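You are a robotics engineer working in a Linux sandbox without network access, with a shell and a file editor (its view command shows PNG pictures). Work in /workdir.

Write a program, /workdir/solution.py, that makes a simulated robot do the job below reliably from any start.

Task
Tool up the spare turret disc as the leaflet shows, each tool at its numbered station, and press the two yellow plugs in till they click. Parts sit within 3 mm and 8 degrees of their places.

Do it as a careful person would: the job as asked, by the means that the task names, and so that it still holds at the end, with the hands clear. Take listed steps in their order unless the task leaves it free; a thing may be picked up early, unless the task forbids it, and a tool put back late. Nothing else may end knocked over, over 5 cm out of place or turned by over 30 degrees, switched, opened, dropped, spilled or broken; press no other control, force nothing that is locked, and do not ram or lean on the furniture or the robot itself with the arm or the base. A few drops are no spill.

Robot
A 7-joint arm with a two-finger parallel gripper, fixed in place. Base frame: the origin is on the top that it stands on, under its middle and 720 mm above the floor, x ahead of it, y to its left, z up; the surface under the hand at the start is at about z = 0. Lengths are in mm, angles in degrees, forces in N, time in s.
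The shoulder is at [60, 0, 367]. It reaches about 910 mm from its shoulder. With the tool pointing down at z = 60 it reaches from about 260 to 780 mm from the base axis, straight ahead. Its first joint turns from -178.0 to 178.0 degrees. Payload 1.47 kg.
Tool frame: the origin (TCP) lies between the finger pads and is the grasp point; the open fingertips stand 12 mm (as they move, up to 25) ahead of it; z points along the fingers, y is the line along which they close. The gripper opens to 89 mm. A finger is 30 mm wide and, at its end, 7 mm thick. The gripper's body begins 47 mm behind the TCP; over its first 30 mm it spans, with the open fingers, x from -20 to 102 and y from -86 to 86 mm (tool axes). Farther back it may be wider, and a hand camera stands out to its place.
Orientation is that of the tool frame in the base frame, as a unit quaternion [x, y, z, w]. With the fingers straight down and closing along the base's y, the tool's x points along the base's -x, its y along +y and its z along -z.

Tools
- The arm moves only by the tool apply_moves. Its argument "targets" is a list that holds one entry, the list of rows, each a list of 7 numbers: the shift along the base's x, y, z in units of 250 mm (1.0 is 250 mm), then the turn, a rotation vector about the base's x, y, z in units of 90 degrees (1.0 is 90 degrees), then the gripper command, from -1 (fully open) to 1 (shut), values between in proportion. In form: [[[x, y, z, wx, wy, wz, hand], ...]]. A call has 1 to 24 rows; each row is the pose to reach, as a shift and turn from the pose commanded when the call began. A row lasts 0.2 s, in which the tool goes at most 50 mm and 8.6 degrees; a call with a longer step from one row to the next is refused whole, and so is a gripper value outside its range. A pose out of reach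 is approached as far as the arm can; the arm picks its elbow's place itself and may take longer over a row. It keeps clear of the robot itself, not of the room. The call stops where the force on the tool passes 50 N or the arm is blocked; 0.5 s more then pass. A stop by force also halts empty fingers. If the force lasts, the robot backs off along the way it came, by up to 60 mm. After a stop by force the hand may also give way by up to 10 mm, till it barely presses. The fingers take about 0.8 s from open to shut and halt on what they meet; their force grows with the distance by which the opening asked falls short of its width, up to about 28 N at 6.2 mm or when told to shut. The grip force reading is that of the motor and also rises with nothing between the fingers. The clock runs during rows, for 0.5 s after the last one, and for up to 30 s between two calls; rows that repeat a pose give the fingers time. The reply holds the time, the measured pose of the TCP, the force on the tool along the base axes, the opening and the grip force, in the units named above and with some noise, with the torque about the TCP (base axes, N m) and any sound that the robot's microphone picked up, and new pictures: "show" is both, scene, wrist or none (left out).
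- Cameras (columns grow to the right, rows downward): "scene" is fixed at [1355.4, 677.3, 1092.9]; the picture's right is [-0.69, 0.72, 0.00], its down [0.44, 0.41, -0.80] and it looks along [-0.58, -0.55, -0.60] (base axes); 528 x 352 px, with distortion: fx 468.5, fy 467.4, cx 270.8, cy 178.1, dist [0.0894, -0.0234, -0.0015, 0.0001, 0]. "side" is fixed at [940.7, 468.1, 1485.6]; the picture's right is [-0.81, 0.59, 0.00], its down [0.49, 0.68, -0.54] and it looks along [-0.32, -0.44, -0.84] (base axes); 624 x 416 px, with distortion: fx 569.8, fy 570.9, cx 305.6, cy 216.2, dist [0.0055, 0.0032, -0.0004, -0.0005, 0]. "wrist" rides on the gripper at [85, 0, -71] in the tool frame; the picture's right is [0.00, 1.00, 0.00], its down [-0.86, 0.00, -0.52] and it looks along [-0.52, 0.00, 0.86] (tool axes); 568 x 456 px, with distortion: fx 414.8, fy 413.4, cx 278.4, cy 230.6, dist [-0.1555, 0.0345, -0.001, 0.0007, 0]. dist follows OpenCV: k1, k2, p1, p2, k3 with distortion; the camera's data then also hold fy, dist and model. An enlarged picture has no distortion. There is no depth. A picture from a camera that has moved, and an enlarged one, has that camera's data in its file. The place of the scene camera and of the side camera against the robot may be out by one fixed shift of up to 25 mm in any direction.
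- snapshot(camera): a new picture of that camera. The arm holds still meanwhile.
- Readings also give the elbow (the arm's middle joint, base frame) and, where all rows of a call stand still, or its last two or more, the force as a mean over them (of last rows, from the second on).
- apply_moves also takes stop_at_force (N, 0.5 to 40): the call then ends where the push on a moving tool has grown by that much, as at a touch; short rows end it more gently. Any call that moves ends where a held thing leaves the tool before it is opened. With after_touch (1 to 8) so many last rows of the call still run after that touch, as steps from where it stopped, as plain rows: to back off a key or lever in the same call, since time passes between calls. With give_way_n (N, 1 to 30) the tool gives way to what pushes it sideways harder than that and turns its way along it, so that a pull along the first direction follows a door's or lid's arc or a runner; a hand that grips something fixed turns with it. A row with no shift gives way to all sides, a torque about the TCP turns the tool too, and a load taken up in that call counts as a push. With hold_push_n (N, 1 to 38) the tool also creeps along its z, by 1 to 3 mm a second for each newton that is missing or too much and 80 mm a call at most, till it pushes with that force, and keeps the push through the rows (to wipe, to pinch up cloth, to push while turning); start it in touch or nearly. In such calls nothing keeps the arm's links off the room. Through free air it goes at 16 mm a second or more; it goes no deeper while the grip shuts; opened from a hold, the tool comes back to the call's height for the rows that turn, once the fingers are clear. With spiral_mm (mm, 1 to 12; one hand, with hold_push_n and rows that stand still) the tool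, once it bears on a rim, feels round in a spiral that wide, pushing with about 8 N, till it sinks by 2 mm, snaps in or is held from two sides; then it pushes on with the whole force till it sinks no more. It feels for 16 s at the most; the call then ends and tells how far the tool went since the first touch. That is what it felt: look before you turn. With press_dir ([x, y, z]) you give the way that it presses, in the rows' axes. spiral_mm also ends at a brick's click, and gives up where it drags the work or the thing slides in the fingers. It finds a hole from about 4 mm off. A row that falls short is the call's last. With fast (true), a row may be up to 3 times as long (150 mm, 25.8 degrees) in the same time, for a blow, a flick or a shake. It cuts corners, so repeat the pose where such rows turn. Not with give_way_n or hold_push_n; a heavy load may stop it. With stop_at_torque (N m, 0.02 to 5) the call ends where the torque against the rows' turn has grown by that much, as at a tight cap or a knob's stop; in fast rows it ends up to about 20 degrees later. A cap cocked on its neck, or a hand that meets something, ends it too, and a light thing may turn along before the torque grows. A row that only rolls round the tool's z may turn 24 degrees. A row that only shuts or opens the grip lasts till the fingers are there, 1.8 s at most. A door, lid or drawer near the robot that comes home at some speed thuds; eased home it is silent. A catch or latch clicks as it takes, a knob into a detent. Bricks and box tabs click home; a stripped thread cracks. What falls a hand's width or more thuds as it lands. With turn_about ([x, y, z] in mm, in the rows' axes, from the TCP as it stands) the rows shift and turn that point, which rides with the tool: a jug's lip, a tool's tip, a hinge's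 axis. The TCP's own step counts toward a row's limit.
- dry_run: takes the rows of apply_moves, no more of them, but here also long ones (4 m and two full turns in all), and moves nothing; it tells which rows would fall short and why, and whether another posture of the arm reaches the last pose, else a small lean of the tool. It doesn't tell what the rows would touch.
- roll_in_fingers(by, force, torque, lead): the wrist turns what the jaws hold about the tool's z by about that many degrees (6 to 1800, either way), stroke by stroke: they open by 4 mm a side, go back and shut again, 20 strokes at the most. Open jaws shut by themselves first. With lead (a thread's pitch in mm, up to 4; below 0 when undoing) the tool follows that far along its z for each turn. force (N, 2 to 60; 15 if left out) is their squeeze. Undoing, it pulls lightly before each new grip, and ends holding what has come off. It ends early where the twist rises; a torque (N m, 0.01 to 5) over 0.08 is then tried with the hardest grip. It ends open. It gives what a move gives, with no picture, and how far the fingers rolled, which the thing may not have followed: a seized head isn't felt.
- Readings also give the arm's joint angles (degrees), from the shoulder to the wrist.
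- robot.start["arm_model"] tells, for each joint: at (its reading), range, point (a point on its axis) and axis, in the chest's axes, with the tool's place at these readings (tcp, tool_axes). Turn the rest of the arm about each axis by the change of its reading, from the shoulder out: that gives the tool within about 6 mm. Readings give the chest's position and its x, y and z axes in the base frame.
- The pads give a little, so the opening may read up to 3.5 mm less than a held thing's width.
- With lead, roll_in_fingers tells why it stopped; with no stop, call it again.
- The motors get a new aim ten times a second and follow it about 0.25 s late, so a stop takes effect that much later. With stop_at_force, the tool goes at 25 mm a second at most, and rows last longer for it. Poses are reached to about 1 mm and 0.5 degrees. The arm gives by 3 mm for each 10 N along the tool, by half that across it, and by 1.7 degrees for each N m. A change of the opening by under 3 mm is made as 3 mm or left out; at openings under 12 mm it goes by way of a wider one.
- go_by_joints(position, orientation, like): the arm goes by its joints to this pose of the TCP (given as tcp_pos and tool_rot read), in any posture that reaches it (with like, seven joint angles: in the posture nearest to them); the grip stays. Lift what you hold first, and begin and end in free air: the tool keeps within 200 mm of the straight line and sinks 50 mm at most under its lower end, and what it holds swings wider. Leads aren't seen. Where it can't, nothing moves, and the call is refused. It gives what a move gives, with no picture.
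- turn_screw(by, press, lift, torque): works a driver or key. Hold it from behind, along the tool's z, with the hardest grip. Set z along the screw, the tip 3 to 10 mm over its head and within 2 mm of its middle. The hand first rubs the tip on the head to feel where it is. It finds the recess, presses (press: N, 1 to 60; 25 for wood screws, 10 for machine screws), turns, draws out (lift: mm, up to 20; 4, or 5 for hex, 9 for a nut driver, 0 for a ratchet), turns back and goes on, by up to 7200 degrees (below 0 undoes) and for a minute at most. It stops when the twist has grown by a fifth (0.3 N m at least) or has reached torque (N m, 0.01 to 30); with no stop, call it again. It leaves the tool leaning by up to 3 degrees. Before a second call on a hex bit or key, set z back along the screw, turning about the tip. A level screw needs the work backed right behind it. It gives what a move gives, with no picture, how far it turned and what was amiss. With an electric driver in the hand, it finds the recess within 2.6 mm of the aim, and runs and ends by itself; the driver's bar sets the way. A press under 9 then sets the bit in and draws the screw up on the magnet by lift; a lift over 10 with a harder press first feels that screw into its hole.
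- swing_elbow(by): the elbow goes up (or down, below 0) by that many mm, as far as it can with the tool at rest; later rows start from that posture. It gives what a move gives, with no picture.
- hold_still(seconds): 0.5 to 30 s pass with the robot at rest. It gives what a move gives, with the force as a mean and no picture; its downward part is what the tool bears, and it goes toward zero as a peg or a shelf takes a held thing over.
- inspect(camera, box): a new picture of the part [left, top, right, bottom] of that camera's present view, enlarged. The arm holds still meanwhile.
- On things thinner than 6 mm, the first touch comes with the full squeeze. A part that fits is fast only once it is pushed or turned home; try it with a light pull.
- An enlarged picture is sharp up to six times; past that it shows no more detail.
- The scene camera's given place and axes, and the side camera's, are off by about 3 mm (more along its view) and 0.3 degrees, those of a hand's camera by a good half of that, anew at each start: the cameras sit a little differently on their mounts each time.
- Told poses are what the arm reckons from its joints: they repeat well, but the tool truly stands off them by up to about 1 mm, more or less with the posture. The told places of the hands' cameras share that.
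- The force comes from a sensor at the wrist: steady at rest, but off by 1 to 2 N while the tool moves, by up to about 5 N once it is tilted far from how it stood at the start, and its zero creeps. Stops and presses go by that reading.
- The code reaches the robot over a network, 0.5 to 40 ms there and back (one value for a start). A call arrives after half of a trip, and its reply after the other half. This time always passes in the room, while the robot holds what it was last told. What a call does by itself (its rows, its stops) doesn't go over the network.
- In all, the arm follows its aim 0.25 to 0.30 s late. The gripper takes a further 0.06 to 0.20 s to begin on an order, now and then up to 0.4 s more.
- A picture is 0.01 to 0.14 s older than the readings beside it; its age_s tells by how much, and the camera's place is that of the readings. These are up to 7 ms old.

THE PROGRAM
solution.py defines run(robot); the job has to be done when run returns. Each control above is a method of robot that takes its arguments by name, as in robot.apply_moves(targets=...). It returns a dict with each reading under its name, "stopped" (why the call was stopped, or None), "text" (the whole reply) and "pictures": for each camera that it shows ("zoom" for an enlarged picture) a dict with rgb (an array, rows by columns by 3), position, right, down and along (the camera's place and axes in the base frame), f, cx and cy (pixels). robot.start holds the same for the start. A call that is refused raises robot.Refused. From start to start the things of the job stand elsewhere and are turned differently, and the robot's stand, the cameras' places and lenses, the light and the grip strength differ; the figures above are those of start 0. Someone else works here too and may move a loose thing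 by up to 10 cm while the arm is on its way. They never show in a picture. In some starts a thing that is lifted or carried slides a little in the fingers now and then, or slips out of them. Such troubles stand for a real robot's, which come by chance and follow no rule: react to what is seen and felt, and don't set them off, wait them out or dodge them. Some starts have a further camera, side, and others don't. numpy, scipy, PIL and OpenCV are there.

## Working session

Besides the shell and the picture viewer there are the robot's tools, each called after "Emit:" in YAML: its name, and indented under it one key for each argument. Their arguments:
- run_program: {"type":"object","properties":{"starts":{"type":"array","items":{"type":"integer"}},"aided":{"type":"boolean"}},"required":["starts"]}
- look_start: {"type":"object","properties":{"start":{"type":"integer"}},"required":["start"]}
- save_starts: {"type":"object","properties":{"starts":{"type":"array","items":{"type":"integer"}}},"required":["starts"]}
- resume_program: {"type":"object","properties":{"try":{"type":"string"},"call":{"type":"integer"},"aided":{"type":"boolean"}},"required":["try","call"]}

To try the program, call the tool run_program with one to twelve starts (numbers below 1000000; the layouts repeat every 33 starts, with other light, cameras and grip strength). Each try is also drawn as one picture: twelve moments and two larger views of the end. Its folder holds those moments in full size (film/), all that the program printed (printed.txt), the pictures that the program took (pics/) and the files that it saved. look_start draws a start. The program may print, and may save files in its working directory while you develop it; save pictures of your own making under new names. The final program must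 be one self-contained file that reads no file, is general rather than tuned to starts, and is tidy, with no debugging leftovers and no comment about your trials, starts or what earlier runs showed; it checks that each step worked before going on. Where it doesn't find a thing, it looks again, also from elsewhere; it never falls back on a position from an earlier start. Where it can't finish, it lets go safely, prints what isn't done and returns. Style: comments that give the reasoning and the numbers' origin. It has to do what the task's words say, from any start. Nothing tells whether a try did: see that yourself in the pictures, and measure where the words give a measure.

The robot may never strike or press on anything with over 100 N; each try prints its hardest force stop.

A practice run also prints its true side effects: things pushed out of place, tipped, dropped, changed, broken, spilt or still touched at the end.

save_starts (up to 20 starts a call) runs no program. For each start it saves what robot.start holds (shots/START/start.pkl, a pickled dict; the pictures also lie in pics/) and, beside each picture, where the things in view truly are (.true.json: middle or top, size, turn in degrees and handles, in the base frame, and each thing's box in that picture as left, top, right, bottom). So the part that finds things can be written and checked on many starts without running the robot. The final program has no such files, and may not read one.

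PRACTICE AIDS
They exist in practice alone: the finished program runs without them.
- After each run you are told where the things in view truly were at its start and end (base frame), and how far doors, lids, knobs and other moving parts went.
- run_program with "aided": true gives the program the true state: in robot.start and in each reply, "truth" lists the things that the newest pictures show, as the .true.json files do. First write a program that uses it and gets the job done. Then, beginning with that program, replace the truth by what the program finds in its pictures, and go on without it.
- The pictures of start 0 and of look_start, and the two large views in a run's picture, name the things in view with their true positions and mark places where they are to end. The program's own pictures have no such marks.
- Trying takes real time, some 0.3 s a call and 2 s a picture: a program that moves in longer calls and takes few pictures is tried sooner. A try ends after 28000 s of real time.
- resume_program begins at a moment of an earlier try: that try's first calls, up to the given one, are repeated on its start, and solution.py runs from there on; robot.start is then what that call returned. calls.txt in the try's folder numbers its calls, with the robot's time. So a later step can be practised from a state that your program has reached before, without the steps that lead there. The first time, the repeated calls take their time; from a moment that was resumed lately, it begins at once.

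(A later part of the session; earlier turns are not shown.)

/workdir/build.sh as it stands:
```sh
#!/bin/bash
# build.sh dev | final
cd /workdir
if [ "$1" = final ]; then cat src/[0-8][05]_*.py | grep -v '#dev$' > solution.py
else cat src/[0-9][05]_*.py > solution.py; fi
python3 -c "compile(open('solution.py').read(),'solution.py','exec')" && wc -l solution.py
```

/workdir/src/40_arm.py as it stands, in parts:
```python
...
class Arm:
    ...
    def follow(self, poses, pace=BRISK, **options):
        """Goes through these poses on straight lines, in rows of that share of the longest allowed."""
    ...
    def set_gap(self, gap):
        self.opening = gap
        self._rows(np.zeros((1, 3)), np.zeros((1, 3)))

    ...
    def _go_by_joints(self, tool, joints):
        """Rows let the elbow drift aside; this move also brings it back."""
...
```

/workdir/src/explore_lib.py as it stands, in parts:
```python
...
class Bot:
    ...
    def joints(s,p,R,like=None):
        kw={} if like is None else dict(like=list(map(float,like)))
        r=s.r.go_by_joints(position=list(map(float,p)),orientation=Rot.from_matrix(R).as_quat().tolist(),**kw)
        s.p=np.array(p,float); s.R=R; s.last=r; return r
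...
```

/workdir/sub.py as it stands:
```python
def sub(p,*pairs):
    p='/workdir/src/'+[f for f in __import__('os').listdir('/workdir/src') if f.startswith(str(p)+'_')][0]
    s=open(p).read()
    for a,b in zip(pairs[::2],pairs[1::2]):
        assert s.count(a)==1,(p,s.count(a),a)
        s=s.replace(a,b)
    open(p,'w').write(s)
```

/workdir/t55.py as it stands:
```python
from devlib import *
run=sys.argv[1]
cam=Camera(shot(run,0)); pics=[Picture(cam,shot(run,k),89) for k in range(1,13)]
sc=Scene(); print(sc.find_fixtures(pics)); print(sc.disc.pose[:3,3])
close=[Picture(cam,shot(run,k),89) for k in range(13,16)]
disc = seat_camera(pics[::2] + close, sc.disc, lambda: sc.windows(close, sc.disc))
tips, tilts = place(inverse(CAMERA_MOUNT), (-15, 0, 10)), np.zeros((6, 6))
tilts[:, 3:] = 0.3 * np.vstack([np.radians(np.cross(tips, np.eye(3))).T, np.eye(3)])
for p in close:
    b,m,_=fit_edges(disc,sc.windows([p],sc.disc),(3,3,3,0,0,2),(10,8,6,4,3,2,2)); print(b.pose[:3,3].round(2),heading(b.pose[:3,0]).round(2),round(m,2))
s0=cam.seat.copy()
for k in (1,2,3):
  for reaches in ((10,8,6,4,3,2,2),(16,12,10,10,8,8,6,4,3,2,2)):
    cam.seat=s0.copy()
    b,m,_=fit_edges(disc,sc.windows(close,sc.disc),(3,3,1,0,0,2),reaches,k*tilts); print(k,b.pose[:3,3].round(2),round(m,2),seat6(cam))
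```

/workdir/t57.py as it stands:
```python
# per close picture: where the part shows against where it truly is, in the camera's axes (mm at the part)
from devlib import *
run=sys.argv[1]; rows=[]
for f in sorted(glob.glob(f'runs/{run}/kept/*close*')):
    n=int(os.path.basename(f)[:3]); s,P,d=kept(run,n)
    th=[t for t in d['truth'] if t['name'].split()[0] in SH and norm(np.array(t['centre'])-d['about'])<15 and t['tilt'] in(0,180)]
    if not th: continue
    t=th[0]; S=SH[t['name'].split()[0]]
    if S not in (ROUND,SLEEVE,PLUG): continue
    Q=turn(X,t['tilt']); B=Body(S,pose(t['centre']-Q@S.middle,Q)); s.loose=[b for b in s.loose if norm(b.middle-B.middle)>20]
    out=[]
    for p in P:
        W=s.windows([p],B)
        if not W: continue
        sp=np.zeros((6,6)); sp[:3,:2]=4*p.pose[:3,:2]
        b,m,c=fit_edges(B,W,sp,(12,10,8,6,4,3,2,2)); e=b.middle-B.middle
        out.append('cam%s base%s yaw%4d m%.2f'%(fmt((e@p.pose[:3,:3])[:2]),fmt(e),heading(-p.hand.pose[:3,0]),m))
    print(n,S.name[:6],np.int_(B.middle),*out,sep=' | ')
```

```bash
cd /workdir && sed -n 215,570p src/60_job.py
```

```text
    # Planning

    def seat_site(self, seat, space):
        """A part is let go only when 10 mm of it are in the hole.  The hand goes 2.5 mm deeper, to feel the bottom."""
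        return Site(space, self.home(seat), seat.depth - 10, headroom=4.5)

    def whim(self, part):
        return lambda count: 0.3 * self.setbacks_at(part) * self.random.random(count)

    def table_sites(self, kind, space):
        """For each of a few free spots: the sites of a part standing there, or lying there in several ways."""
        upright, *others = kind.rests
        yaws = turn(Z, np.arange(0, 360, 45))
        rots = [*yaws[:1 if kind.turned else None] @ upright]
        rots += [yaw @ rest for rest in others if abs(rest[2, 2]) < 0.6 for yaw in yaws]
        for spot in space.free_spots(self.scene.table, self.scene.disc.middle):
            yield [Site(space, on_table(kind, spot, rot)) for rot in rots]

    def plan(self, part, seat=None):
        """A transfer of the part to its seat or, failing that, to a spot where it can be taken better; and which it is.

        Without a seat, the part is only to be put out of the way.
        """
        space, whim = self.space(but=part), self.whim(part)
        start, end = Site(space, part), seat and self.seat_site(seat, space)
        best = direct = best_transfer(start, end, whim) if seat else Transfer(np.inf)
        least = direct.cost
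        note("direct", direct.cost) #dev
        for sites in self.table_sites(part.shape, space):
            if least < (7 if best is direct else 10):
                break
            for between in sites:
                first = best_transfer(start, between, whim, min(least - 2, 9))
                cost = first.cost + (min(best_transfer(between, end, whim).cost, 12) if seat and first.hold else 2)
                if cost < least:
                    best, least = first, cost
            note("by way of the table", best.cost, least) #dev
        return best, best is direct

    # Handling

    def pick(self, part, transfer):
        arm, reach, name = self.arm, transfer.start, part.shape.name
        grasp = inverse(reach.part.pose) @ reach.tool
        note("grasp", transfer.hold.width, grasp[:3, 3], "lean", angle_between(reach.tool[:3, 2], -Z), angle_between(transfer.end.tool[:3, 2], -Z), "gap", reach.gap, transfer.end.gap, "short", transfer.end.short, reach.joints, transfer.end.joints) #dev
        arm.opening = reach.gap
        self.go(raised(reach.tool, 80), reach.joints)
        # A last look, for the part may have been moved meanwhile.
        picture = arm.look()
        keep(self, "hover", [picture], part.middle) #dev
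        windows, seen = self.scene.windows([picture], part), reach.part
        if windows:
            seen, matched, _ = fit_edges(seen, windows, (1.5, 1.5, 0, 0, 0, 2), (6, 4, 3, 2))
            agreement, area = agreement_of(seen, windows)
            note("hover", seen.middle - part.middle, matched, agreement, area, truth_near(pose(part.middle))) #dev
            if area > 100 and agreement < 0.4 * part.agreement and matched < 0.25 and not self.setbacks_at(part):
                raise Trouble(f"the {name} is no longer where it was")
        tool = seen.pose @ grasp
        arm.follow(raised(tool, 65), stop_at_force=7)
        narrow = reach.gap < transfer.hold.width + 17
        arm.follow(tool, pace=SLOW if narrow else BRISK, stop_at_force=7)
        if not arm.is_at(tool):
            raise Trouble(f"the hand met something on its way down to the {name}")
        off = place(inverse(arm.tool), tool[:3, 3]) * [1, 0, 1]
        arm.set_gap(0)
        note("gap", arm.gap, off) #dev
        if not -4 < arm.gap - transfer.hold.width < 2:  # the pads give a little
            arm.set_gap(reach.gap)
            raise Trouble(f"the fingers did not get hold of the {name}")
        self.scene.loose.remove(part)
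        arm.held = Body(part.shape, pose(off) @ inverse(grasp))
        arm.rise(35)

    def see_held(self, picture, may_have_slid=True):
        """Finds how the part really sits in the fingers.

        One picture hardly shows a shift along its line of sight.  So the fit is free only in what the
        part's weight can do to it: a slide downward, and a swing between the pads.
        """
        arm, tool = self.arm, picture.hand.pose
        kind, expected = arm.held.shape, tool @ arm.held.pose
        middle, axis = place(expected, kind.middle), tool[:3, 1]
        windows = windows_on([picture], self.scene.bodies(), middle - 15 * Z, kind.radius + 35)
        pinch = place(tool, (finger_tip(arm.gap) - 12) * Z)
        slide = np.concatenate([unit(axis * axis[2] - Z), np.zeros(3)])
        swung = np.concatenate([np.radians(np.cross(axis, middle - pinch)), axis])
        play = np.kron(np.eye(2), tool[:3, :3])[:, :4] * (0.8, 0.4, 0.8, 0.3)  # along the tool's axes, and about its x
        slack = np.column_stack([play, 1.5 * slide, 2 * swung])
        fits = []
        downs = np.arange(0, arm.grip_left(), 4) if may_have_slid else [0]
        small, large = (0, -6, 6, -13, 13, -22, 22, -33, 33), (-45, 45, -60, 60, -75, 75)
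        for down, angle in [*grid(downs, small), *grid([0], large)]:
            guess = Body(kind, nudged(pose(down * slide[:3]) @ expected, pinch, np.append(np.zeros(3), angle * axis)))
            part, matched, matches = fit_edges(guess, windows, slack, (7, 5, 3, 2))
            # Among so many guesses one will match a little better by chance, so it takes a clear lead.
            # A slide and a swing that together leave the foot where it was in the picture prove nothing.
            unseen = down > 4 and norm(picture.pixels(part.pose[:3, 3]) - picture.pixels(expected[:3, 3])) < 5
            handicap = 1.27 + (down + abs(angle)) / 250 + unseen if fits else 1
            fits.append(((matches + 15) * (1 + agreement_of(part, windows)[0]) / handicap, part))
            if len(fits) == 1: first = (matched, agreement_of(part, windows)) #dev
            if len(fits) == 1 and matched > 0.8:
                break
        _, part = max(fits, key=lambda fit: fit[0])
        note("held", first, "choice", np.argmax([f[0] for f in fits]), max(f[0] for f in fits) / fits[0][0], "moved", part.middle - middle, rotation_vector((part.pose @ inverse(expected))[:3, :3]) @ axis, "ERR", truth_error(part)) #dev
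        arm.held = Body(kind, inverse(tool) @ part.pose)
        return part

    def see_hole(self, seat, picture, part):
        """The middle of the seat's hole, as this picture shows it."""
        scene, mouth = self.scene, self.home(seat).pose[:3, 3]
        socket = scene.seated[seat.socket] if seat.socket else scene.disc
        windows = windows_on([picture], [*scene.bodies(but=socket), part], socket.middle, socket.shape.radius + 20)
        if windows:
            fitted, _, _ = fit_edges(socket, windows, (0.8, 0.8, 0, 0, 0, 0.2), (5, 4, 3, 2))
            note("hole", place(fitted.pose @ inverse(socket.pose), mouth) - mouth, agreement_of(fitted, windows)) #dev
            mouth = place(fitted.pose @ inverse(socket.pose), mouth)
        return mouth[:2]

    def lower(self, seat, till):
        """Lowers the held part till its foot is at that height, and tells whether it met something on the way.

        A part that sticks is wiggled for as long as that helps: so a chamfer leads it in, and a square holder's
        pin finds its hole.  A plug fits too closely for that and takes the robot's spiral, which stops
        only at the bottom and could run the fingers into the disc if they held anything else.
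        """
        arm = self.arm
        arm.sink(arm.foot() - till, 8)
        note("left", arm.foot() - seat.foot, truth_near(self.home(seat).pose)) #dev
        touched = stuck = bool(arm.stopped)
        if seat.kind is PLUG:
            if touched and abs(arm.foot() - seat.mouth) < 4:
                arm.push(4, spiral_mm=4)
                note("left after spiral", arm.foot() - seat.foot) #dev
            return touched
        for angle in (3, 6):
            for _ in range(2):
                if not (stuck and arm.foot() > till + 4.5 and arm.wiggle(angle)):
                    break
                arm.sink(arm.foot() - till, 8)
                note("left after wiggle", arm.foot() - seat.foot) #dev
                stuck = arm.stopped
        return touched

    def insert(self, seat, transfer):
        """Puts the held part into its hole and tells whether it was felt to go right home."""
        arm, reach = self.arm, transfer.end
        goal, site = reach.part.pose.copy(), self.seat_site(seat, self.space())
        self.go(raised(goal, seat.depth + 25 + arm.sag()) @ inverse(arm.held.pose), reach.joints)
        on_rim = jammed = False
        for aside in (0, 0, 1.5, -1.5):  # the pictures are least sure along the camera's view
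            for above in (10, 5):
                picture = arm.look()
                keep(self, "held", [picture], goal[:3, 3]) #dev
                hole = self.see_hole(seat, picture, self.see_held(picture, not on_rim))
                goal[:2, 3] = hole + aside * unit(np.cross(arm.tool[:3, 1], Z))[:2]
                # The part may sit otherwise than planned, and the hand have to stop elsewhere.
                tool = goal @ inverse(arm.held.pose)
                short = site.shortfall(tool[None], transfer.hold.width, transfer.hold.width + 10, 1, False)[0]
                if short > site.may_drop + 4:
                    raise Trouble(f"the {seat.kind.name} has turned too far in the fingers")
                arm.follow(raised(tool, seat.depth + above), stop_at_force=8)
            note("aim", (arm.tool @ arm.held.pose - goal)[:2, 3], "short", short, arm.stopped or "") #dev
            touched = self.lower(seat, seat.foot + short - 2.5)
            left = arm.foot() - seat.foot
            # A plug stops 5 mm short till it is pressed, a square holder 8 mm till its pin goes in.
            in_hole = left < 9 or arm.is_in_hole()
            # One that stops short in its hole a second time has more likely slid in the fingers, and is home.
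            if in_hole and (left < short + 7 or jammed):
                return abs(left) < 3 and short < 2.5
            on_rim, jammed = touched and not in_hole, in_hole
            if on_rim and left > seat.depth + 3:  # it hangs lower than it seemed to
                arm.held = Body(seat.kind, inverse(arm.tool) @ raised(arm.tool @ arm.held.pose, seat.depth - 1 - left))
            arm.rise(seat.depth + 10 if in_hole else 20)
        raise Trouble(f"the {seat.kind.name} did not go into its hole")

    def press(self, plug):
        """Presses a plug that stands in its hole, and tells whether it is home.

        Shut fingertips on its flat top right it if it is cocked, as long as the hand gives way sideways.
        """
        arm, site = self.arm, Site(self.space(but=plug), plug)
        top = plug.pose[2, 3] + PLUG.length + finger_tip(0)
        tools = pose((*plug.middle[:2], top), hand_rot(np.arange(0, 360, 15)))
        joints, cost = site.space.postures(tools)
        cost += abs(joints - arm.joints).max(1) / 100 + 10 * site.shortfall(tools, 0, 0, 5, False)
        if cost.min() > 10:
            return False
        arm.opening, clicks = 0, arm.clicks
        self.go(raised(tools[cost.argmin()], 20), joints[cost.argmin()])
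        arm.sink(24, 4)
        for force in (22, 28, 28) if arm.stopped else ():  # push fits take up to 24 N
            arm.push(force, give_way_n=2)
            note("pressed", arm.tool[2, 3] - top, arm.clicks - clicks) #dev
            if arm.clicks > clicks or arm.tool[2, 3] < top + 1.5:
                break
        # It stands 5 mm proud till it clicks.
        home = abs(arm.tool[2, 3] - top) < (3.5 if arm.clicks > clicks else 2)
        arm.rise(50)
        arm.set_gap(40)
        return home

    def seat_part(self, seat, transfer):
        self.pressed.discard(seat)
        felt_home = self.insert(seat, transfer)
        self.let_go(transfer.end.gap)
        part = self.home(seat)
        self.scene.loose.append(part)
        if seat.kind is PLUG:
            felt_home = self.press(part)
            self.pressed |= {seat} if felt_home else set()
        self.scene.seated[seat] = self.scene.loose.pop()
        picture = self.arm.look()
        keep(self, "after", [picture], part.middle) #dev
        agreement, _ = agreement_of(part, self.scene.windows([picture], part))
        note("after", felt_home, agreement, _, truth_near(part.pose)) #dev
        if not felt_home or agreement < 0.25:
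            self.doubt(seat)

    def let_go(self, gap):
        self.arm.held = None
        self.arm.set_gap(gap)
        self.arm.follow(raised(self.arm.tool, 75), pace=0.5)

    def set_down(self, reach):
        arm = self.arm
        self.go(raised(reach.part.pose, 40 + arm.sag()) @ inverse(arm.held.pose), reach.joints)
        picture = arm.look()
        keep(self, "held", [picture], reach.part.middle) #dev
        self.see_held(picture)
        arm.follow(raised(reach.part.pose, 12) @ inverse(arm.held.pose), stop_at_force=8)
        arm.sink((arm.tool @ arm.held.pose - reach.part.pose)[2, 3] + 6, 4)
        self.scene.loose.append(Body(arm.held.shape, arm.tool @ arm.held.pose))
        self.let_go(reach.gap)

    def put_aside(self):
        """Sets the held part down on a free spot as it hangs, turned with the arm's first joint."""
        arm = self.arm
        spot = next(self.space().free_spots(self.scene.table, self.scene.disc.middle))
        shoulder, T = arm.kinematics.shoulder, arm.tool @ arm.held.pose
        swept = turn(Z, heading(spot - shoulder) - heading(T[:3, 3] - shoulder))
        part = on_table(arm.held.shape, spot, swept @ T[:3, :3])
        self.set_down(Reach(part, None, None, min(arm.gap + 18, OPEN), 0))

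    def move_away(self, part):
        """Sets a loose part down on a free spot, and tells whether the hand could get at it."""
        transfer, _ = self.plan(part)
        if transfer.hold:
            self.pick(part, transfer)
            self.set_down(transfer.end)
        return bool(transfer.hold)

    def shove(self, part):
        """Pushes a part away from what hems it in, and tells whether there was a way to."""
        arm, way = self.arm, best_shove(self.space(but=part), part, self.scene.table, self.whim(part))
        note("shove", way and way[2]) #dev
        if way:
            tool, joints, shift = way
            arm.opening = 0
            self.go(raised(tool, 80), joints)
            arm.sink(80, 6)
            if arm.is_at(tool):
                arm.follow(pose(shift) @ tool, stop_at_force=8)  # the heaviest part weighs 5 N
            pushed = (arm.tool - tool)[:3, 3] * [1, 1, 0]
            arm.follow(pose(-0.05 * pushed) @ arm.tool)
            arm.rise(80)
            self.setbacks.append(part.middle)
            self.look_closely(part.middle + 0.7 * pushed)
        return bool(way)

    def make_way(self, part):
        """Frees a part that the hand can't get at: from other parts if they are the trouble, else by a push."""
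        alone = Site(Space(self.arm.kinematics, self.scene.firm(), 0), part)
        others = [other for other in self.scene.loose if other is not part and norm(other.middle - part.middle) < 100]
        others.sort(key=lambda other: norm(other.middle - part.middle))
        hemmed_in = best_transfer(alone, alone, self.whim(part)).hold
        if not (hemmed_in and any(map(self.move_away, others)) or self.shove(part)):
            raise Trouble(f"the hand can't get at the {part.shape.name}")

    # The whole

    def attempt(self, seat, part):
        """One grasp toward getting this part into this seat or, if it is of another kind, out of the way."""
        transfer, direct = self.plan(part, seat if part.shape is seat.kind else None)
        others = Relief([other for other in self.scene.loose if other is not part], 2)
        if not transfer.hold:
            self.make_way(part)
        elif not direct:
            self.pick(part, transfer)
            self.set_down(transfer.end)
        elif others.room(place(self.home(seat).pose, seat.kind.shell)) > 0:
            self.pick(part, transfer)
            self.seat_part(seat, transfer)
        else:
            raise Trouble("another part lies in the way")

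    def recover(self, trouble):
        """Gets the hand free and empty, and looks for a part that has fallen."""
        for _ in range(3):
            try:
                self.arm.rise(50)
                if self.arm.held:
                    self.put_aside()
                if trouble.fell_at is not None:
                    self.look_closely(trouble.fell_at * [1, 1, 0] + 30 * Z)
                return
            except Trouble as further:
                note("FURTHER TROUBLE", further) #dev
                trouble = further if further.fell_at is not None else trouble

    def fill(self, seat):
        searches = 0
        for _ in range(12):
            if not self.is_due(seat):
                return
            note("====", seat) #dev
            part = None
            try:
                part = self.find(seat.kind)
                if not self.is_due(seat) or not part and searches == 2:
                    return
                if part:
                    self.attempt(seat, part)
                else:
                    searches += 1
                    self.search(seat.kind)
            except Trouble as trouble:
                print(f"{seat}: {trouble}")
                note("TROUBLE", trouble) #dev
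                self.setbacks += [part.middle] if part else []
                self.recover(trouble)

    def work(self):
        self.get_bearings()
        for _ in range(2):
            for seat in SEATS:
                self.fill(seat)
            self.check_seats()
            if len(self.scene.seated) == len(SEATS):
                break
            self.patience += 3  # the bench is emptier now, so what has failed may work


def run(robot):
    job = Job(robot)
    try:
        job.work()
    except Trouble as trouble:
        print(f"Stopped: {trouble}")
        job.recover(trouble)
    missing = [str(seat) for seat in SEATS if seat not in job.scene.seated]
    print("Not done: " + ", ".join(missing) if missing else "The disc is tooled up.")
```

```bash
cd /workdir && cp -r src src_bak_037 && python3 - <<'E'
from sub import sub
sub(40, '''        """Rows let the elbow drift aside; this move also brings it back."""
        try:
''', '''        """Rows let the elbow drift aside, and the arm's errors change with its posture, so that pictures
        from two places disagree by some millimetres.  This move keeps to the posture asked for."""
        if abs(self.gap - self.opening) > 3:
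            self.set_gap(self.opening)
        try:
''', '''        drifted = abs(self.joints[2]) > 25 and not self.held and need.max() < 10
        if not (drifted and self._go_by_joints(tool, joints)):
            self.follow(way[1:])
''', '''        if self.held or need.max() >= 10 or not self._go_by_joints(tool, joints):
            self.follow(way[1:])
''')
E
./build.sh dev; nproc; free -g | head -2; sed -n 1,110p src/50_plan.py
```

```text
2312 solution.py
2
               total        used        free      shared  buff/cache   available
Mem:               3           0           3           0           0           3


# ------------------------------------------------------------------ planning

# Choices are ranked by a cost: 1 is about what leaning the hand by 60 degrees is worth.

EASY_REACH = 450  # from the first joint's axis, about the middle of the arm's range


def is_on(table, points):
    return table.shape.distance(place(inverse(table.pose), points * [1, 1, 0] - Z)) < 0


def on_table(kind, spot, rot):
    """A part so turned, with its middle over a spot and its lowest point on the table."""
    T = pose(spot, rot) @ pose(-kind.middle)
    return Body(kind, raised(T, -place(T, kind.corners)[:, 2].min()))


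class Space:
    """The free room over the bench, with these bodies on it.  Nothing moves sideways below `floor`."""

    def __init__(self, kinematics, bodies, floor):
        self.kinematics, self.floor = kinematics, floor
        self.relief = lru_cache(lambda margin: Relief(bodies, margin))

    def lift_for_arm(self, joints):
        """How much too low the forearm is, taken as 110 mm thick."""
        return 55 - self.relief(55).room(self.kinematics.forearm(joints))

    def lift_to_cross(self, tools, joints, cloud):
        """How much too low these poses are for moving sideways."""
        points = place(tools, cloud)
        return np.max([25 - self.relief(14).room(points), self.floor - points[..., 2].min(1),
                       self.lift_for_arm(joints) + 20], axis=0)

    def postures(self, tools, guess=None):
        """The postures for these poses and their costs, which rise toward the limits and are infinite beyond."""
        joints, reached = self.kinematics.solve(tools, guess)
        spare = np.minimum(joints - self.kinematics.low, self.kinematics.high - joints)
        cost = 0.4 * np.exp(-spare / 15).sum(1) + 0.3 * ((joints[:, [2, 4, 6]] / [60, 90, 160]) ** 2).sum(1)
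        return joints, np.where(reached & (self.lift_for_arm(joints) < 0), cost, np.inf)

    def viewpoints(self, about, joints, random):
        """Two poses and postures from which the camera has a close and open view of a place, from two sides."""
        yaw, pitch, distance = grid(np.arange(0, 360, 20) + 20 * random.random(), range(-15, 61, 15), (235, 290, 370)).T
        cameras = hand_rot(yaw, pitch) @ CAMERA_MOUNT[:3, :3]
        backs = -cameras[:, :, 2]
        tools = pose(about + backs * distance[:, None], cameras) @ inverse(CAMERA_MOUNT)
        postures, cost = self.postures(tools)
        cost[self.lift_to_cross(tools, postures, hand_shape(OPEN).shell[::3]) > 0] = np.inf
        sights = about + ring(15, 0, n=6)[:, None] + backs[:, None, None] * np.arange(50, 235, 12)[:, None]
        cost += 4 * (self.relief(3).room(sights) < 0).mean(1) + distance / 70 + abs(angle_between(backs, Z) - 32) / 25
        for _ in range(2):
            k = np.argmin(cost + abs(postures - joints).max(1) / 100)
            if np.isfinite(cost[k]):
                joints = postures[k]
                yield tools[k], joints
                cost += np.maximum(42 - angle_between(backs, backs[k]), 0) / 8

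    def free_spots(self, table, near):
        """A few places on the table, well apart, with room all round and in easy reach."""
        spots = cells_over((-700, -700), (700, 700), 20).reshape(-1, 2)
        spots = np.column_stack([spots, np.zeros(len(spots))])
        spots = spots[is_on(table, spots + ring(90, 0, n=8)[:, None]).all(0)]
        crowding = sum((self.relief(14).under(spots[:, None] + ring(r, 0)) > 1).mean(1) * weight
                       for r, weight in ((15, 1000), (40, 1000), (65, 10), (90, 3), (130, 1)))
        cost = crowding + abs(norm((spots - self.kinematics.shoulder)[:, :2]) - EASY_REACH) / 150
        cost += norm(spots - near) / 500
        for _ in range(3):
            spot = spots[cost.argmin()]
            yield spot
            cost[norm(spots - spot) < 120] += 100


@lru_cache(None)
def grasps_on(kind, hold):
    """Poses of the tool in the part's frame that take it by this hold, and the cost of each.

    A good grasp has its contact spread wide, near the pads' middle and near the part's centre of weight,
    and does not show the part to the camera end on, for it would then hide both its foot and its hole.
    """
    frame = pose(hold.points.mean(0), swing(Y, hold.axis))
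    contacts, outside = place(inverse(frame), hold.points), place(inverse(frame), kind.shell)
    proud = thinned(outside[abs(outside[:, 1]) > hold.width / 2 + 0.6] * [1, 0, 1], 2)
    weight = place(inverse(frame), kind.skin[0].mean(0)) * [1, 0, 1]
    across, _, along = abs(contacts).max(0)
    tips = grid(*(np.arange(-n, n + 1) * step for n, step in ((7, 2 + across / 10), (0, 0), (11, 1.5 + along / 11))))
    poses, costs = [], []
    for yaw, pitch in grid([0] if kind.turned and hold.axis is Y else [0, 180], np.arange(-180, 180, 7.5)):
        R = hand_rot(yaw, pitch)
        on_pad, beside = ((points - tips[:, None]) @ R for points in (contacts, proud))
        # The pads are 30 by 38 mm; their outer 1.5 mm are not counted on.
        touching = (abs(on_pad[..., 0]) < 13.5) & (abs(on_pad[..., 2] + 19) < 17.5)
        good = (touching.sum(1) >= 4) & ~((abs(beside[..., 0]) < 16.5) & (beside[..., 2] < 1.5)).any(1)
        share = touching[good] / touching[good].sum(1, keepdims=True)
        centre = share @ contacts
        spread = 1.5 + (share * norm(contacts - centre[:, None])).sum(1)
        x, _, z = ((centre - tips[good]) @ R).T
        costs.append((4 + 0.08 * norm(centre - weight)) / spread + (x / 20) ** 2 + ((z + 15) / 22) ** 2)
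        poses.append(frame @ pose(tips[good] - finger_tip(hold.width) * R[:, 2], R))
    poses = np.concatenate(poses)
    off_axis = angle_between(unit(place(poses, CAMERA_MOUNT[:3, 3]) - kind.middle), Z)
    return poses, np.concatenate(costs) + 0.7 * np.exp(-(off_axis / 14) ** 2)


@dataclass
class Reach:
    """The hand at a part: its pose and posture, its opening when off the part, and how far it stops short."""
    part: Body
```

Emit:
run_program:
  starts: [115,92,93,94,95,96]
  aided: true

```text
start 115: the program ran to its end; ended at 959 s after 644 calls; force stops 0; side effects: none; picture: runs/041_start115/film.png
truly, at the start (base frame, mm): round tool holder middle [380.0, -455.0, 32.0], turned -171.0 degrees; brass reducing sleeve middle [209.0, -141.0, 19.0], turned -117.0 degrees; spot drill middle [-93.0, -286.0, 45.0], turned 180.0 degrees; round tool holder middle [396.0, -88.0, 32.0], turned -139.0 degrees; brass reducing sleeve middle [-98.0, -482.0, 19.0], turned -19.0 degrees; twist drill middle [19.0, -286.0, 66.0], turned 180.0 degrees; round tool holder middle [549.0, -104.0, 32.0], turned -157.0 degrees; brass reducing sleeve middle [-33.0, -353.0, 19.0], turned -168.0 degrees; countersink middle [13.0, -465.0, 44.0], turned -111.0 degrees; round tool holder middle [714.0, -268.0, 32.0], turned 159.0 degrees; brass reducing sleeve middle [-185.0, -374.0, 19.0], turned -52.0 degrees; thread tap middle [-37.0, -286.0, 56.0], turned 180.0 degrees; square turning holder middle [463.0, -464.0, 33.0], turned 156.0 degrees; square turning holder middle [364.0, -6.0, 33.0], turned 84.0 degrees; yellow blanking plug middle [518.0, -290.0, 39.0], turned 180.0 degrees; yellow blanking plug middle [584.0, -290.0, 39.0], turned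 180.0 degrees
truly, at the end (base frame, mm): round tool holder middle [290.0, -280.0, 52.0], turned -173.0 degrees; brass reducing sleeve middle [201.0, -371.0, 77.0], turned -116.0 degrees; spot drill middle [200.0, -190.0, 96.0], turned -126.0 degrees; round tool holder middle [110.0, -280.0, 52.0], turned 45.0 degrees; brass reducing sleeve middle [-98.0, -482.0, 19.0], turned -19.0 degrees; twist drill middle [19.0, -286.0, 66.0], turned 180.0 degrees; round tool holder middle [200.0, -370.0, 52.0], turned 123.0 degrees; brass reducing sleeve middle [290.0, -280.0, 77.0], turned -110.0 degrees; countersink middle [201.0, -371.0, 100.0], turned -93.0 degrees; round tool holder middle [200.0, -190.0, 52.0], turned -159.0 degrees; brass reducing sleeve middle [200.0, -191.0, 77.0], turned 10.0 degrees; thread tap middle [290.0, -280.0, 107.0], turned -79.0 degrees; square turning holder middle [274.0, -355.0, 53.0], turned -45.0 degrees; square turning holder middle [126.0, -205.0, 53.0], turned 135.0 degrees; yellow blanking plug middle [136.0, -344.0, 53.0], turned 133.0 degrees; yellow blanking plug middle [264.0, -216.0, 53.0], turned 145.0 degrees
plug at station 8: the plug did not go into its hole
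Not done: sleeve at station 3, twist drill at station 3

start 92: the program ran to its end; ended at 874 s after 551 calls; force stops 0; side effects: none; picture: runs/041_start92/film.png
truly, at the start (base frame, mm): round tool holder middle [520.0, -6.0, 32.0], turned -137.0 degrees; brass reducing sleeve middle [302.0, -25.0, 19.0], turned -64.0 degrees; spot drill middle [57.0, -236.0, 45.0], turned -180.0 degrees; round tool holder middle [683.0, -96.0, 32.0], turned 138.0 degrees; brass reducing sleeve middle [264.0, -412.0, 19.0], turned -25.0 degrees; twist drill middle [169.0, -236.0, 66.0], turned -180.0 degrees; round tool holder middle [543.0, -438.0, 32.0], turned -161.0 degrees; brass reducing sleeve middle [146.0, -332.0, 19.0], turned 121.0 degrees; countersink middle [138.0, -424.0, 44.0], turned -41.0 degrees; round tool holder middle [693.0, -375.0, 32.0], turned 6.0 degrees; brass reducing sleeve middle [-57.0, -302.0, 19.0], turned 80.0 degrees; thread tap middle [113.0, -236.0, 56.0], turned 180.0 degrees; square turning holder middle [527.0, -331.0, 33.0], turned -27.0 degrees; square turning holder middle [805.0, -75.0, 18.0], turned -38.0 degrees; yellow blanking plug middle [668.0, -240.0, 39.0], turned -180.0 degrees; yellow blanking plug middle [734.0, -240.0, 39.0], turned -180.0 degrees
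truly, at the end (base frame, mm): round tool holder middle [260.0, -230.0, 52.0], turned -141.0 degrees; brass reducing sleeve middle [349.0, -140.0, 77.0], turned -82.0 degrees; spot drill middle [349.0, -140.0, 96.0], turned -92.0 degrees; round tool holder middle [350.0, -140.0, 52.0], turned -31.0 degrees; brass reducing sleeve middle [260.0, -230.0, 77.0], turned -14.0 degrees; twist drill middle [260.0, -230.0, 117.0], turned -156.0 degrees; round tool holder middle [440.0, -230.0, 52.0], turned 102.0 degrees; brass reducing sleeve middle [349.0, -320.0, 77.0], turned 150.0 degrees; countersink middle [349.0, -320.0, 100.0], turned 1.0 degrees; round tool holder middle [350.0, -320.0, 52.0], turned 20.0 degrees; brass reducing sleeve middle [440.0, -231.0, 77.0], turned 165.0 degrees; thread tap middle [439.0, -231.0, 107.0], turned 177.0 degrees; square turning holder middle [276.0, -156.0, 53.0], turned 135.0 degrees; square turning holder middle [424.0, -304.0, 53.0], turned -44.0 degrees; yellow blanking plug middle [286.0, -294.0, 53.0], turned 151.0 degrees; yellow blanking plug middle [414.0, -166.0, 53.0], turned 173.0 degrees
round holder at station 5: the fingers did not get hold of the round holder
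round holder at station 5: the round holder slipped out of the fingers
round holder at station 1: the round holder slipped out of the fingers
The disc is tooled up.

start 93: the program ran to its end; ended at 688 s after 441 calls; force stops 0; side effects: none; picture: runs/041_start93/film.png
truly, at the start (base frame, mm): round tool holder middle [647.0, -146.0, 32.0], turned -27.0 degrees; round tool holder middle [521.0, -128.0, 32.0], turned -30.0 degrees; twist drill middle [169.0, -286.0, 66.0], turned 180.0 degrees; round tool holder middle [841.0, -256.0, 32.0], turned 56.0 degrees; countersink middle [245.0, -448.0, 44.0], turned 170.0 degrees; round tool holder middle [577.0, -402.0, 32.0], turned -110.0 degrees; brass reducing sleeve middle [260.0, -131.0, 19.0], turned -125.0 degrees; thread tap middle [113.0, -286.0, 56.0], turned 180.0 degrees; square turning holder middle [498.0, -285.0, 38.0], turned -83.0 degrees; square turning holder middle [427.0, -82.0, 33.0], turned 68.0 degrees; yellow blanking plug middle [668.0, -290.0, 39.0], turned 180.0 degrees; yellow blanking plug middle [734.0, -290.0, 39.0], turned 180.0 degrees
truly, at the end (base frame, mm): round tool holder middle [350.0, -370.0, 52.0], turned 17.0 degrees; brass reducing sleeve middle [350.0, -190.0, 77.0], turned 103.0 degrees; spot drill middle [350.0, -190.0, 96.0], turned -164.0 degrees; round tool holder middle [260.0, -280.0, 52.0], turned -75.0 degrees; brass reducing sleeve middle [440.0, -280.0, 77.0], turned -126.0 degrees; twist drill middle [260.0, -280.0, 117.0], turned -172.0 degrees; round tool holder middle [440.0, -280.0, 52.0], turned -94.0 degrees; brass reducing sleeve middle [260.0, -280.0, 77.0], turned -162.0 degrees; countersink middle [349.0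, -370.0, 100.0], turned -160.0 degrees; round tool holder middle [350.0, -190.0, 52.0], turned -101.0 degrees; brass reducing sleeve middle [349.0, -370.0, 77.0], turned -122.0 degrees; thread tap middle [440.0, -280.0, 107.0], turned 179.0 degrees; square turning holder middle [424.0, -355.0, 53.0], turned -45.0 degrees; square turning holder middle [276.0, -206.0, 53.0], turned 135.0 degrees; yellow blanking plug middle [286.0, -344.0, 53.0], turned 149.0 degrees; yellow blanking plug middle [414.0, -217.0, 53.0], turned 177.0 degrees
spot drill at station 1: the spot drill slipped out of the fingers
The disc is tooled up.

start 94: the program ran to its end; ended at 705 s after 447 calls; force stops 0; side effects: none; picture: runs/041_start94/film.png
truly, at the start (base frame, mm): round tool holder middle [572.0, -403.0, 32.0], turned 119.0 degrees; brass reducing sleeve middle [169.0, -214.0, 25.0], turned 180.0 degrees; spot drill middle [57.0, -286.0, 45.0], turned 180.0 degrees; round tool holder middle [603.0, -85.0, 32.0], turned 64.0 degrees; brass reducing sleeve middle [298.0, -124.0, 19.0], turned 75.0 degrees; twist drill middle [169.0, -286.0, 66.0], turned 180.0 degrees; round tool holder middle [530.0, -94.0, 32.0], turned -126.0 degrees; brass reducing sleeve middle [131.0, -438.0, 19.0], turned 34.0 degrees; countersink middle [-48.0, -352.0, 44.0], turned 162.0 degrees; round tool holder middle [723.0, -147.0, 32.0], turned -132.0 degrees; thread tap middle [113.0, -286.0, 56.0], turned 180.0 degrees; square turning holder middle [457.0, -93.0, 33.0], turned 76.0 degrees; square turning holder middle [845.0, -231.0, 33.0], turned -17.0 degrees; yellow blanking plug middle [668.0, -290.0, 39.0], turned 180.0 degrees; yellow blanking plug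 middle [734.0, -290.0, 39.0], turned 180.0 degrees; leaflet middle [564.0, -629.0, 133.0], turned -169.0 degrees
truly, at the end (base frame, mm): round tool holder middle [350.0, -370.0, 52.0], turned 126.0 degrees; brass reducing sleeve middle [440.0, -280.0, 77.0], turned -155.0 degrees; spot drill middle [350.0, -190.0, 96.0], turned -82.0 degrees; round tool holder middle [440.0, -280.0, 52.0], turned 18.0 degrees; brass reducing sleeve middle [350.0, -370.0, 77.0], turned 92.0 degrees; twist drill middle [260.0, -279.0, 117.0], turned -172.0 degrees; round tool holder middle [260.0, -280.0, 52.0], turned -171.0 degrees; brass reducing sleeve middle [350.0, -190.0, 77.0], turned 92.0 degrees; countersink middle [349.0, -370.0, 100.0], turned -140.0 degrees; round tool holder middle [350.0, -190.0, 52.0], turned -75.0 degrees; brass reducing sleeve middle [260.0, -280.0, 77.0], turned 123.0 degrees; thread tap middle [440.0, -280.0, 107.0], turned -170.0 degrees; square turning holder middle [424.0, -354.0, 53.0], turned -45.0 degrees; square turning holder middle [276.0, -206.0, 53.0], turned 135.0 degrees; yellow blanking plug middle [286.0, -344.0, 53.0], turned 143.0 degrees; yellow blanking plug middle [414.0, -217.0, 53.0], turned 179.0 degrees
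The disc is tooled up.

start 95: the program ran to its end; ended at 687 s after 437 calls; force stops 0; side effects: none; picture: runs/041_start95/film.png
truly, at the start (base frame, mm): round tool holder middle [779.0, -179.0, 32.0], turned 69.0 degrees; brass reducing sleeve middle [325.0, -81.0, 19.0], turned 46.0 degrees; spot drill middle [7.0, -286.0, 45.0], turned 180.0 degrees; round tool holder middle [494.0, 15.0, 32.0], turned 19.0 degrees; brass reducing sleeve middle [115.0, -407.0, 19.0], turned -39.0 degrees; twist drill middle [119.0, -286.0, 66.0], turned 180.0 degrees; round tool holder middle [404.0, -70.0, 32.0], turned -36.0 degrees; brass reducing sleeve middle [100.0, -518.0, 19.0], turned -50.0 degrees; countersink middle [-169.0, -348.0, 44.0], turned -86.0 degrees; round tool holder middle [658.0, -446.0, 32.0], turned -85.0 degrees; brass reducing sleeve middle [-57.0, -505.0, 19.0], turned -167.0 degrees; thread tap middle [63.0, -286.0, 56.0], turned 180.0 degrees; square turning holder middle [363.0, -477.0, 33.0], turned -111.0 degrees; square turning holder middle [674.0, -80.0, 33.0], turned -53.0 degrees; yellow blanking plug middle [618.0, -290.0, 39.0], turned 180.0 degrees; yellow blanking plug middle [684.0, -290.0, 39.0], turned 180.0 degrees
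truly, at the end (base frame, mm): round tool holder middle [300.0, -190.0, 52.0], turned 52.0 degrees; brass reducing sleeve middle [210.0, -280.0, 77.0], turned 8.0 degrees; spot drill middle [300.0, -189.0, 96.0], turned -89.0 degrees; round tool holder middle [390.0, -280.0, 52.0], turned -45.0 degrees; brass reducing sleeve middle [300.0, -370.0, 77.0], turned -14.0 degrees; twist drill middle [210.0, -280.0, 117.0], turned -163.0 degrees; round tool holder middle [300.0, -370.0, 52.0], turned -46.0 degrees; brass reducing sleeve middle [300.0, -190.0, 77.0], turned -11.0 degrees; countersink middle [300.0, -369.0, 100.0], turned -29.0 degrees; round tool holder middle [210.0, -280.0, 52.0], turned 109.0 degrees; brass reducing sleeve middle [390.0, -280.0, 77.0], turned -117.0 degrees; thread tap middle [390.0, -280.0, 107.0], turned 172.0 degrees; square turning holder middle [226.0, -206.0, 53.0], turned 135.0 degrees; square turning holder middle [374.0, -355.0, 53.0], turned -45.0 degrees; yellow blanking plug middle [236.0, -344.0, 53.0], turned 147.0 degrees; yellow blanking plug middle [364.0, -216.0, 53.0], turned 169.0 degrees
The disc is tooled up.

start 96: the program ran to its end; ended at 704 s after 444 calls; force stops 0; side effects: none; picture: runs/041_start96/film.png
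truly, at the start (base frame, mm): round tool holder middle [692.0, -153.0, 32.0], turned 19.0 degrees; brass reducing sleeve middle [88.0, -449.0, 19.0], turned -68.0 degrees; spot drill middle [-93.0, -286.0, 45.0], turned 180.0 degrees; round tool holder middle [701.0, -281.0, 32.0], turned 103.0 degrees; brass reducing sleeve middle [-230.0, -277.0, 19.0], turned 146.0 degrees; twist drill middle [19.0, -286.0, 66.0], turned 180.0 degrees; round tool holder middle [363.0, -447.0, 32.0], turned 98.0 degrees; brass reducing sleeve middle [-72.0, -493.0, 19.0], turned 54.0 degrees; countersink middle [-149.0, -286.0, 49.0], turned 180.0 degrees; round tool holder middle [606.0, -378.0, 32.0], turned 13.0 degrees; brass reducing sleeve middle [33.0, -482.0, 19.0], turned 101.0 degrees; thread tap middle [-37.0, -286.0, 56.0], turned 180.0 degrees; square turning holder middle [238.0, -481.0, 33.0], turned 148.0 degrees; square turning holder middle [516.0, -47.0, 33.0], turned 30.0 degrees; yellow blanking plug middle [518.0, -290.0, 39.0], turned 180.0 degrees; yellow blanking plug middle [584.0, -290.0, 39.0], turned 180.0 degrees
truly, at the end (base frame, mm): round tool holder middle [200.0, -190.0, 52.0], turned -108.0 degrees; brass reducing sleeve middle [110.0, -280.0, 77.0], turned -60.0 degrees; spot drill middle [199.0, -190.0, 96.0], turned -118.0 degrees; round tool holder middle [290.0, -280.0, 52.0], turned 61.0 degrees; brass reducing sleeve middle [199.0, -190.0, 77.0], turned -146.0 degrees; twist drill middle [110.0, -280.0, 117.0], turned -159.0 degrees; round tool holder middle [200.0, -370.0, 52.0], turned 73.0 degrees; brass reducing sleeve middle [200.0, -369.0, 77.0], turned 81.0 degrees; countersink middle [199.0, -369.0, 100.0], turned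 -137.0 degrees; round tool holder middle [110.0, -280.0, 52.0], turned -33.0 degrees; brass reducing sleeve middle [289.0, -279.0, 77.0], turned 151.0 degrees; thread tap middle [289.0, -279.0, 107.0], turned -83.0 degrees; square turning holder middle [274.0, -355.0, 53.0], turned -45.0 degrees; square turning holder middle [126.0, -206.0, 53.0], turned 135.0 degrees; yellow blanking plug middle [136.0, -344.0, 53.0], turned 142.0 degrees; yellow blanking plug middle [264.0, -216.0, 53.0], turned 166.0 degrees
The disc is tooled up.
```

```bash
cd /workdir && grep " disc " runs/041_*/log.txt | cut -c1-120; sed -n 12,18p runs/041_start115/moves.txt | cut -c1-200; python3 t55.py 041_start115 | head -6; python3 t57.py 041_start115 | head -14; grep -h "close \|TROUBLE" runs/041_start115/log.txt | grep -v kept | cut -c1-130 | head -50
```

```text
runs/041_start115/log.txt: 31   37.8 disc z -2.89
runs/041_start115/log.txt: 31   37.8 disc [200.4 -277.3 0.0] 89.86 0.32 [0.6 -1.0 -2.2]
runs/041_start92/log.txt: 31   38.3 disc z -1.28
runs/041_start92/log.txt: 31   38.3 disc [349.6 -230.0 0.0] 89.90 0.32 [0.7 1.9 0.7]
runs/041_start93/log.txt: 31   36.8 disc z -1.47
runs/041_start93/log.txt: 31   36.8 disc [349.4 -280.5 0.0] 89.78 0.33 [-0.5 -0.5 1.0]
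runs/041_start94/log.txt: 31   40.6 disc z -1.49
runs/041_start94/log.txt: 31   40.6 disc [349.4 -279.5 0.0] 89.76 0.35 [-0.4 -0.9 -1.2]
runs/041_start95/log.txt: 31   37.0 disc z -1.49
runs/041_start95/log.txt: 31   37.0 disc [300.2 -279.5 0.0] 89.86 0.33 [-0.7 2.2 1.4]
runs/041_start96/log.txt: 31   37.6 disc z -0.40
runs/041_start96/log.txt: 31   37.6 disc [200.3 -281.2 0.0] 89.86 0.33 [-1.3 0.8 1.2]
 22   23.3 joints [-130 -5 -0 112 0 45 -0] [-128 -5 -2 112 -0 46 0] [1.4 -1.0 -0.3] 
 24   25.5 joints [-135 -38 -0 125 0 78 -0] [-130 -38 -3 124 -2 78 2] [-0.0 -1.0 0.3] 
 26   31.6 joints [-63 -26 -0 155 0 51 120] [-63 -26 -0 155 -0 51 120] [0.3 -0.2 -0.1] 
 28   34.7 joints [-63 -26 -0 155 0 51 -0] [-62 -26 -1 155 -0 51 0] [0.1 -0.6 -0.2] 
 30   37.8 joints [-63 -26 -0 155 0 51 -120] [-59 -26 -4 155 -2 51 -118] [-0.0 -0.7 -0.4] 
 32   69.7 joints [-28 26 0 110 0 44 -81] [-29 26 0 110 -0 44 -81] [0.4 0.1 0.4] 
 34   72.3 joints [-33 31 0 102 0 47 14] [-32 31 -1 102 1 47 14] [-0.1 -0.1 -0.1] 
True
[ 200.12315878 -275.93546446    0.        ]
[ 200.37 -276.94   -3.14] 89.67 0.81
[ 200.57 -277.37   -2.91] 89.9 0.87
[ 200.11 -277.63   -3.04] 89.94 0.85
1 [ 200.35 -277.31   -3.02] 0.76 [ 0.64 -1.01 -2.19  0.13 -0.14 -0.08]
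2 | plug | [ 518 -290   39] | cam[-2.2 -3.0] base[-0.2 3.4 -1.5] yaw-127 m0.81 | cam[-1.0 -0.1] base[0.8 0.6 -0.0] yaw 132 m0.67
11 | plug | [ 584 -290   39] | cam[-3.2 -2.7] base[0.8 3.9 -1.4] yaw-156 m0.74 | cam[0.1 0.1] base[-0.2 0.1 0.1] yaw 102 m0.70
22 | plug | [-322 -240   17] | cam[-2.7 -0.0] base[2.0 -1.8 0.0] yaw  47 m0.57 | cam[-2.4 -2.7] base[3.1 -0.0 -1.9] yaw 127 m0.72
38 | round  | [ 549 -104   32] | cam[-0.7 0.7] base[0.1 0.9 0.3] yaw 135 m0.43 | cam[-2.5 -2.3] base[-1.0 3.1 -1.2] yaw-124 m0.59
43 | round  | [ 714 -268   32] | cam[0.1 3.4] base[-2.2 2.0 -1.7] yaw 136 m0.50 | cam[2.8 -0.2] base[-2.4 1.4 -0.1] yaw  55 m0.42
48 | round  | [ 380 -455   32] | cam[1.6 -0.2] base[-1.2 1.0 -0.1] yaw  44 m0.41 | cam[-1.9 -0.9] base[1.7 1.1 -0.5] yaw 145 m0.42
53 | round  | [396 -88  32] | cam[-1.0 1.1] base[0.1 1.4 0.6] yaw 133 m0.62 | cam[-2.7 -1.7] base[-1.3 2.8 -0.9] yaw-126 m0.72
61 | round  | [ 110 -280   52] | cam[-1.5 1.0] base[1.3 1.1 0.5] yaw 102 m0.55 | cam[0.9 0.8] base[0.2 1.0 0.6] yaw  22 m0.68
62 | sleeve | [ -98 -482   19] | cam[0.9 0.8] base[0.4 1.1 0.4] yaw  14 m0.40 | cam[-2.8 -1.4] base[3.1 0.1 -0.7] yaw 114 m0.57
63 | sleeve | [-185 -374   19] | cam[-3.1 -0.8] base[3.1 -0.1 -0.4] yaw  99 m0.61 | cam[1.5 0.7] base[0.6 1.5 0.3] yaw   0 m0.46
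64 | sleeve | [ 209 -141   19] | cam[-1.1 0.6] base[0.4 1.1 0.4] yaw 140 m0.53 | cam[-1.9 -0.0] base[-0.7 1.8 -0.0] yaw-158 m0.62
69 | sleeve | [ 200 -371   77] | cam[-1.9 -0.1] base[1.8 0.6 -0.1] yaw 113 m0.67 | cam[1.8 0.4] base[-0.1 1.8 0.2] yaw  13 m0.62
70 | sleeve | [ -98 -482   19] | cam[1.0 0.4] base[0.2 1.1 0.2] yaw   4 m0.44 | cam[-3.0 -0.9] base[3.1 -0.0 -0.5] yaw 104 m0.56
71 | sleeve | [-185 -374   19] | cam[-2.6 -0.1] base[2.5 -0.4 -0.0] yaw  83 m0.56 | cam[1.9 0.2] base[0.7 1.8 0.1] yaw -16 m0.53
 35   72.3     close plug [ 518 -290   39] e[-0.9 2.3 -3.9] T0/0 dy0 (999.26 0.89 0.76)
 80  130.0     close plug [ 584 -290   39] e[-0.9 3.1 -4.9] T0/0 dy0 (927.23 0.78 0.79)
129  190.0 TROUBLE the plug did not go into its hole
141  207.6     close plug [-322 -240   17] e[2.6 -1.5 0.0] T0/0 dy0 (1563.52 0.95 0.35)
169  252.2     close square holder [364  -6  33] e[-1.7 1.2 -2.0] T0/0 dy-0 (3521.51 0.78 0.66)
196  292.1     close square holder [ 126 -205   53] e[-0.4 2.8 -0.5] T0/0 dy-0 0
200  302.8     close square holder [ 463 -464   33] e[0.2 2.6 -0.5] T0/0 dy-0 (3539.53 0.68 0.31)
223  338.2     close round holder [ 549 -104   32] e[-0.7 3.2 0.0] T0/0 dy0 (2486.12 0.70 0.35)
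246  374.2     close round holder [ 714 -268   32] e[-2.7 2.0 0.0] T0/0 dy0 (2367.70 0.67 0.38)
273  414.4     close round holder [ 380 -455   32] e[-0.9 1.3 0.0] T0/0 dy0 (2379.24 0.66 0.30)
295  445.2     close round holder [396 -88  32] e[-1.1 2.8 0.0] T179/180 dy0 (2606.11 0.78 0.55)
314  483.2     close round holder [504 -23  20] e[-1.3 0.3 -0.0] T89/90 dy0 (3076.21 0.79 0.34)
337  515.5     close round holder [ 110 -280   52] e[0.4 2.9 -0.0] T0/0 dy0 0
341  525.8     close MISSING sleeve [-98.0, -482.0, 19.0] T0
345  530.2     close MISSING sleeve [-185.0, -374.0, 19.0] T0
349  536.1     close sleeve [ 209 -141   19] e[-0.7 1.7 -0.1] T0/0 dy0 (971.35 0.93 0.61)
349  536.1     close round holder [ 200 -190   52] e[0.6 2.7 -0.0] T0/0 dy0 0
374  575.3     close sleeve [ 200 -371   77] e[0.1 3.7 0.0] T0/0 dy0 0
374  575.3     close round holder [ 200 -370   52] e[0.1 2.7 -0.0] T0/0 dy0 0
378  582.0     close MISSING sleeve [-98.0, -482.0, 19.0] T0
382  588.1     close MISSING sleeve [-185.0, -374.0, 19.0] T0
386  594.9     close MISSING sleeve [-98.0, -482.0, 19.0] T0
390  599.3     close sleeve [-185 -374   19] e[1.3 0.7 0.0] T0/0 dy0 (1493.76 0.88 0.33)
411  629.0     close round holder [ 200 -190   52] e[0.6 2.7 -0.0] T0/0 dy0 0
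411  629.0     close sleeve [ 200 -190   77] e[0.6 2.7 0.0] T0/0 dy0 0
415  638.1     close MISSING sleeve [-98.0, -482.0, 19.0] T0
419  642.8     close sleeve [ -33 -353   19] e[0.6 1.0 0.0] T0/0 dy0 (1545.54 0.89 0.38)
441  672.1     close round holder [ 290 -280   52] e[0.4 2.5 -0.0] T0/0 dy0 0
441  672.1     close sleeve [ 290 -280   77] e[0.4 2.5 0.0] T0/0 dy0 0
469  724.3     close MISSING sleeve [-98.0, -482.0, 19.0] T0
497  774.2     close MISSING sleeve [-98.0, -482.0, 19.0] T0
501  778.5     close countersink [  13 -465   44] e[2.7 1.0 -0.5] T0/0 dy0 (1511.71 0.91 0.48)
523  808.6     close spot drill [ -93 -286   45] e[2.0 0.9 -0.8] T0/0 dy0 (295.78 0.48 0.51)
523  808.6     close thread tap [ -37 -286   56] e[1.7 0.6 -0.2] T0/0 dy0 (990.07 0.86 0.60)
545  840.4     close spot drill [ 200 -190   96] e[0.6 2.7 -0.5] T0/0 dy0 0
545  840.4     close round holder [ 200 -190   52] e[0.6 2.7 -0.0] T0/0 dy0 0
545  840.4     close sleeve [ 200 -191   77] e[0.6 3.7 0.0] T0/0 dy0 0
549  844.9     close twist drill [  19 -286   66] e[1.8 1.1 -0.8] T0/0 dy0 (702.77 0.64 0.58)
549  844.9     close thread tap [ -37 -286   56] e[2.1 1.5 -0.7] T0/0 dy0 (1027.21 0.86 0.63)
580  893.1     close MISSING sleeve [-98.0, -482.0, 19.0] T0
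608  922.0     close MISSING sleeve [-98.0, -482.0, 19.0] T0
636  950.8     close MISSING sleeve [-98.0, -482.0, 19.0] T0
```

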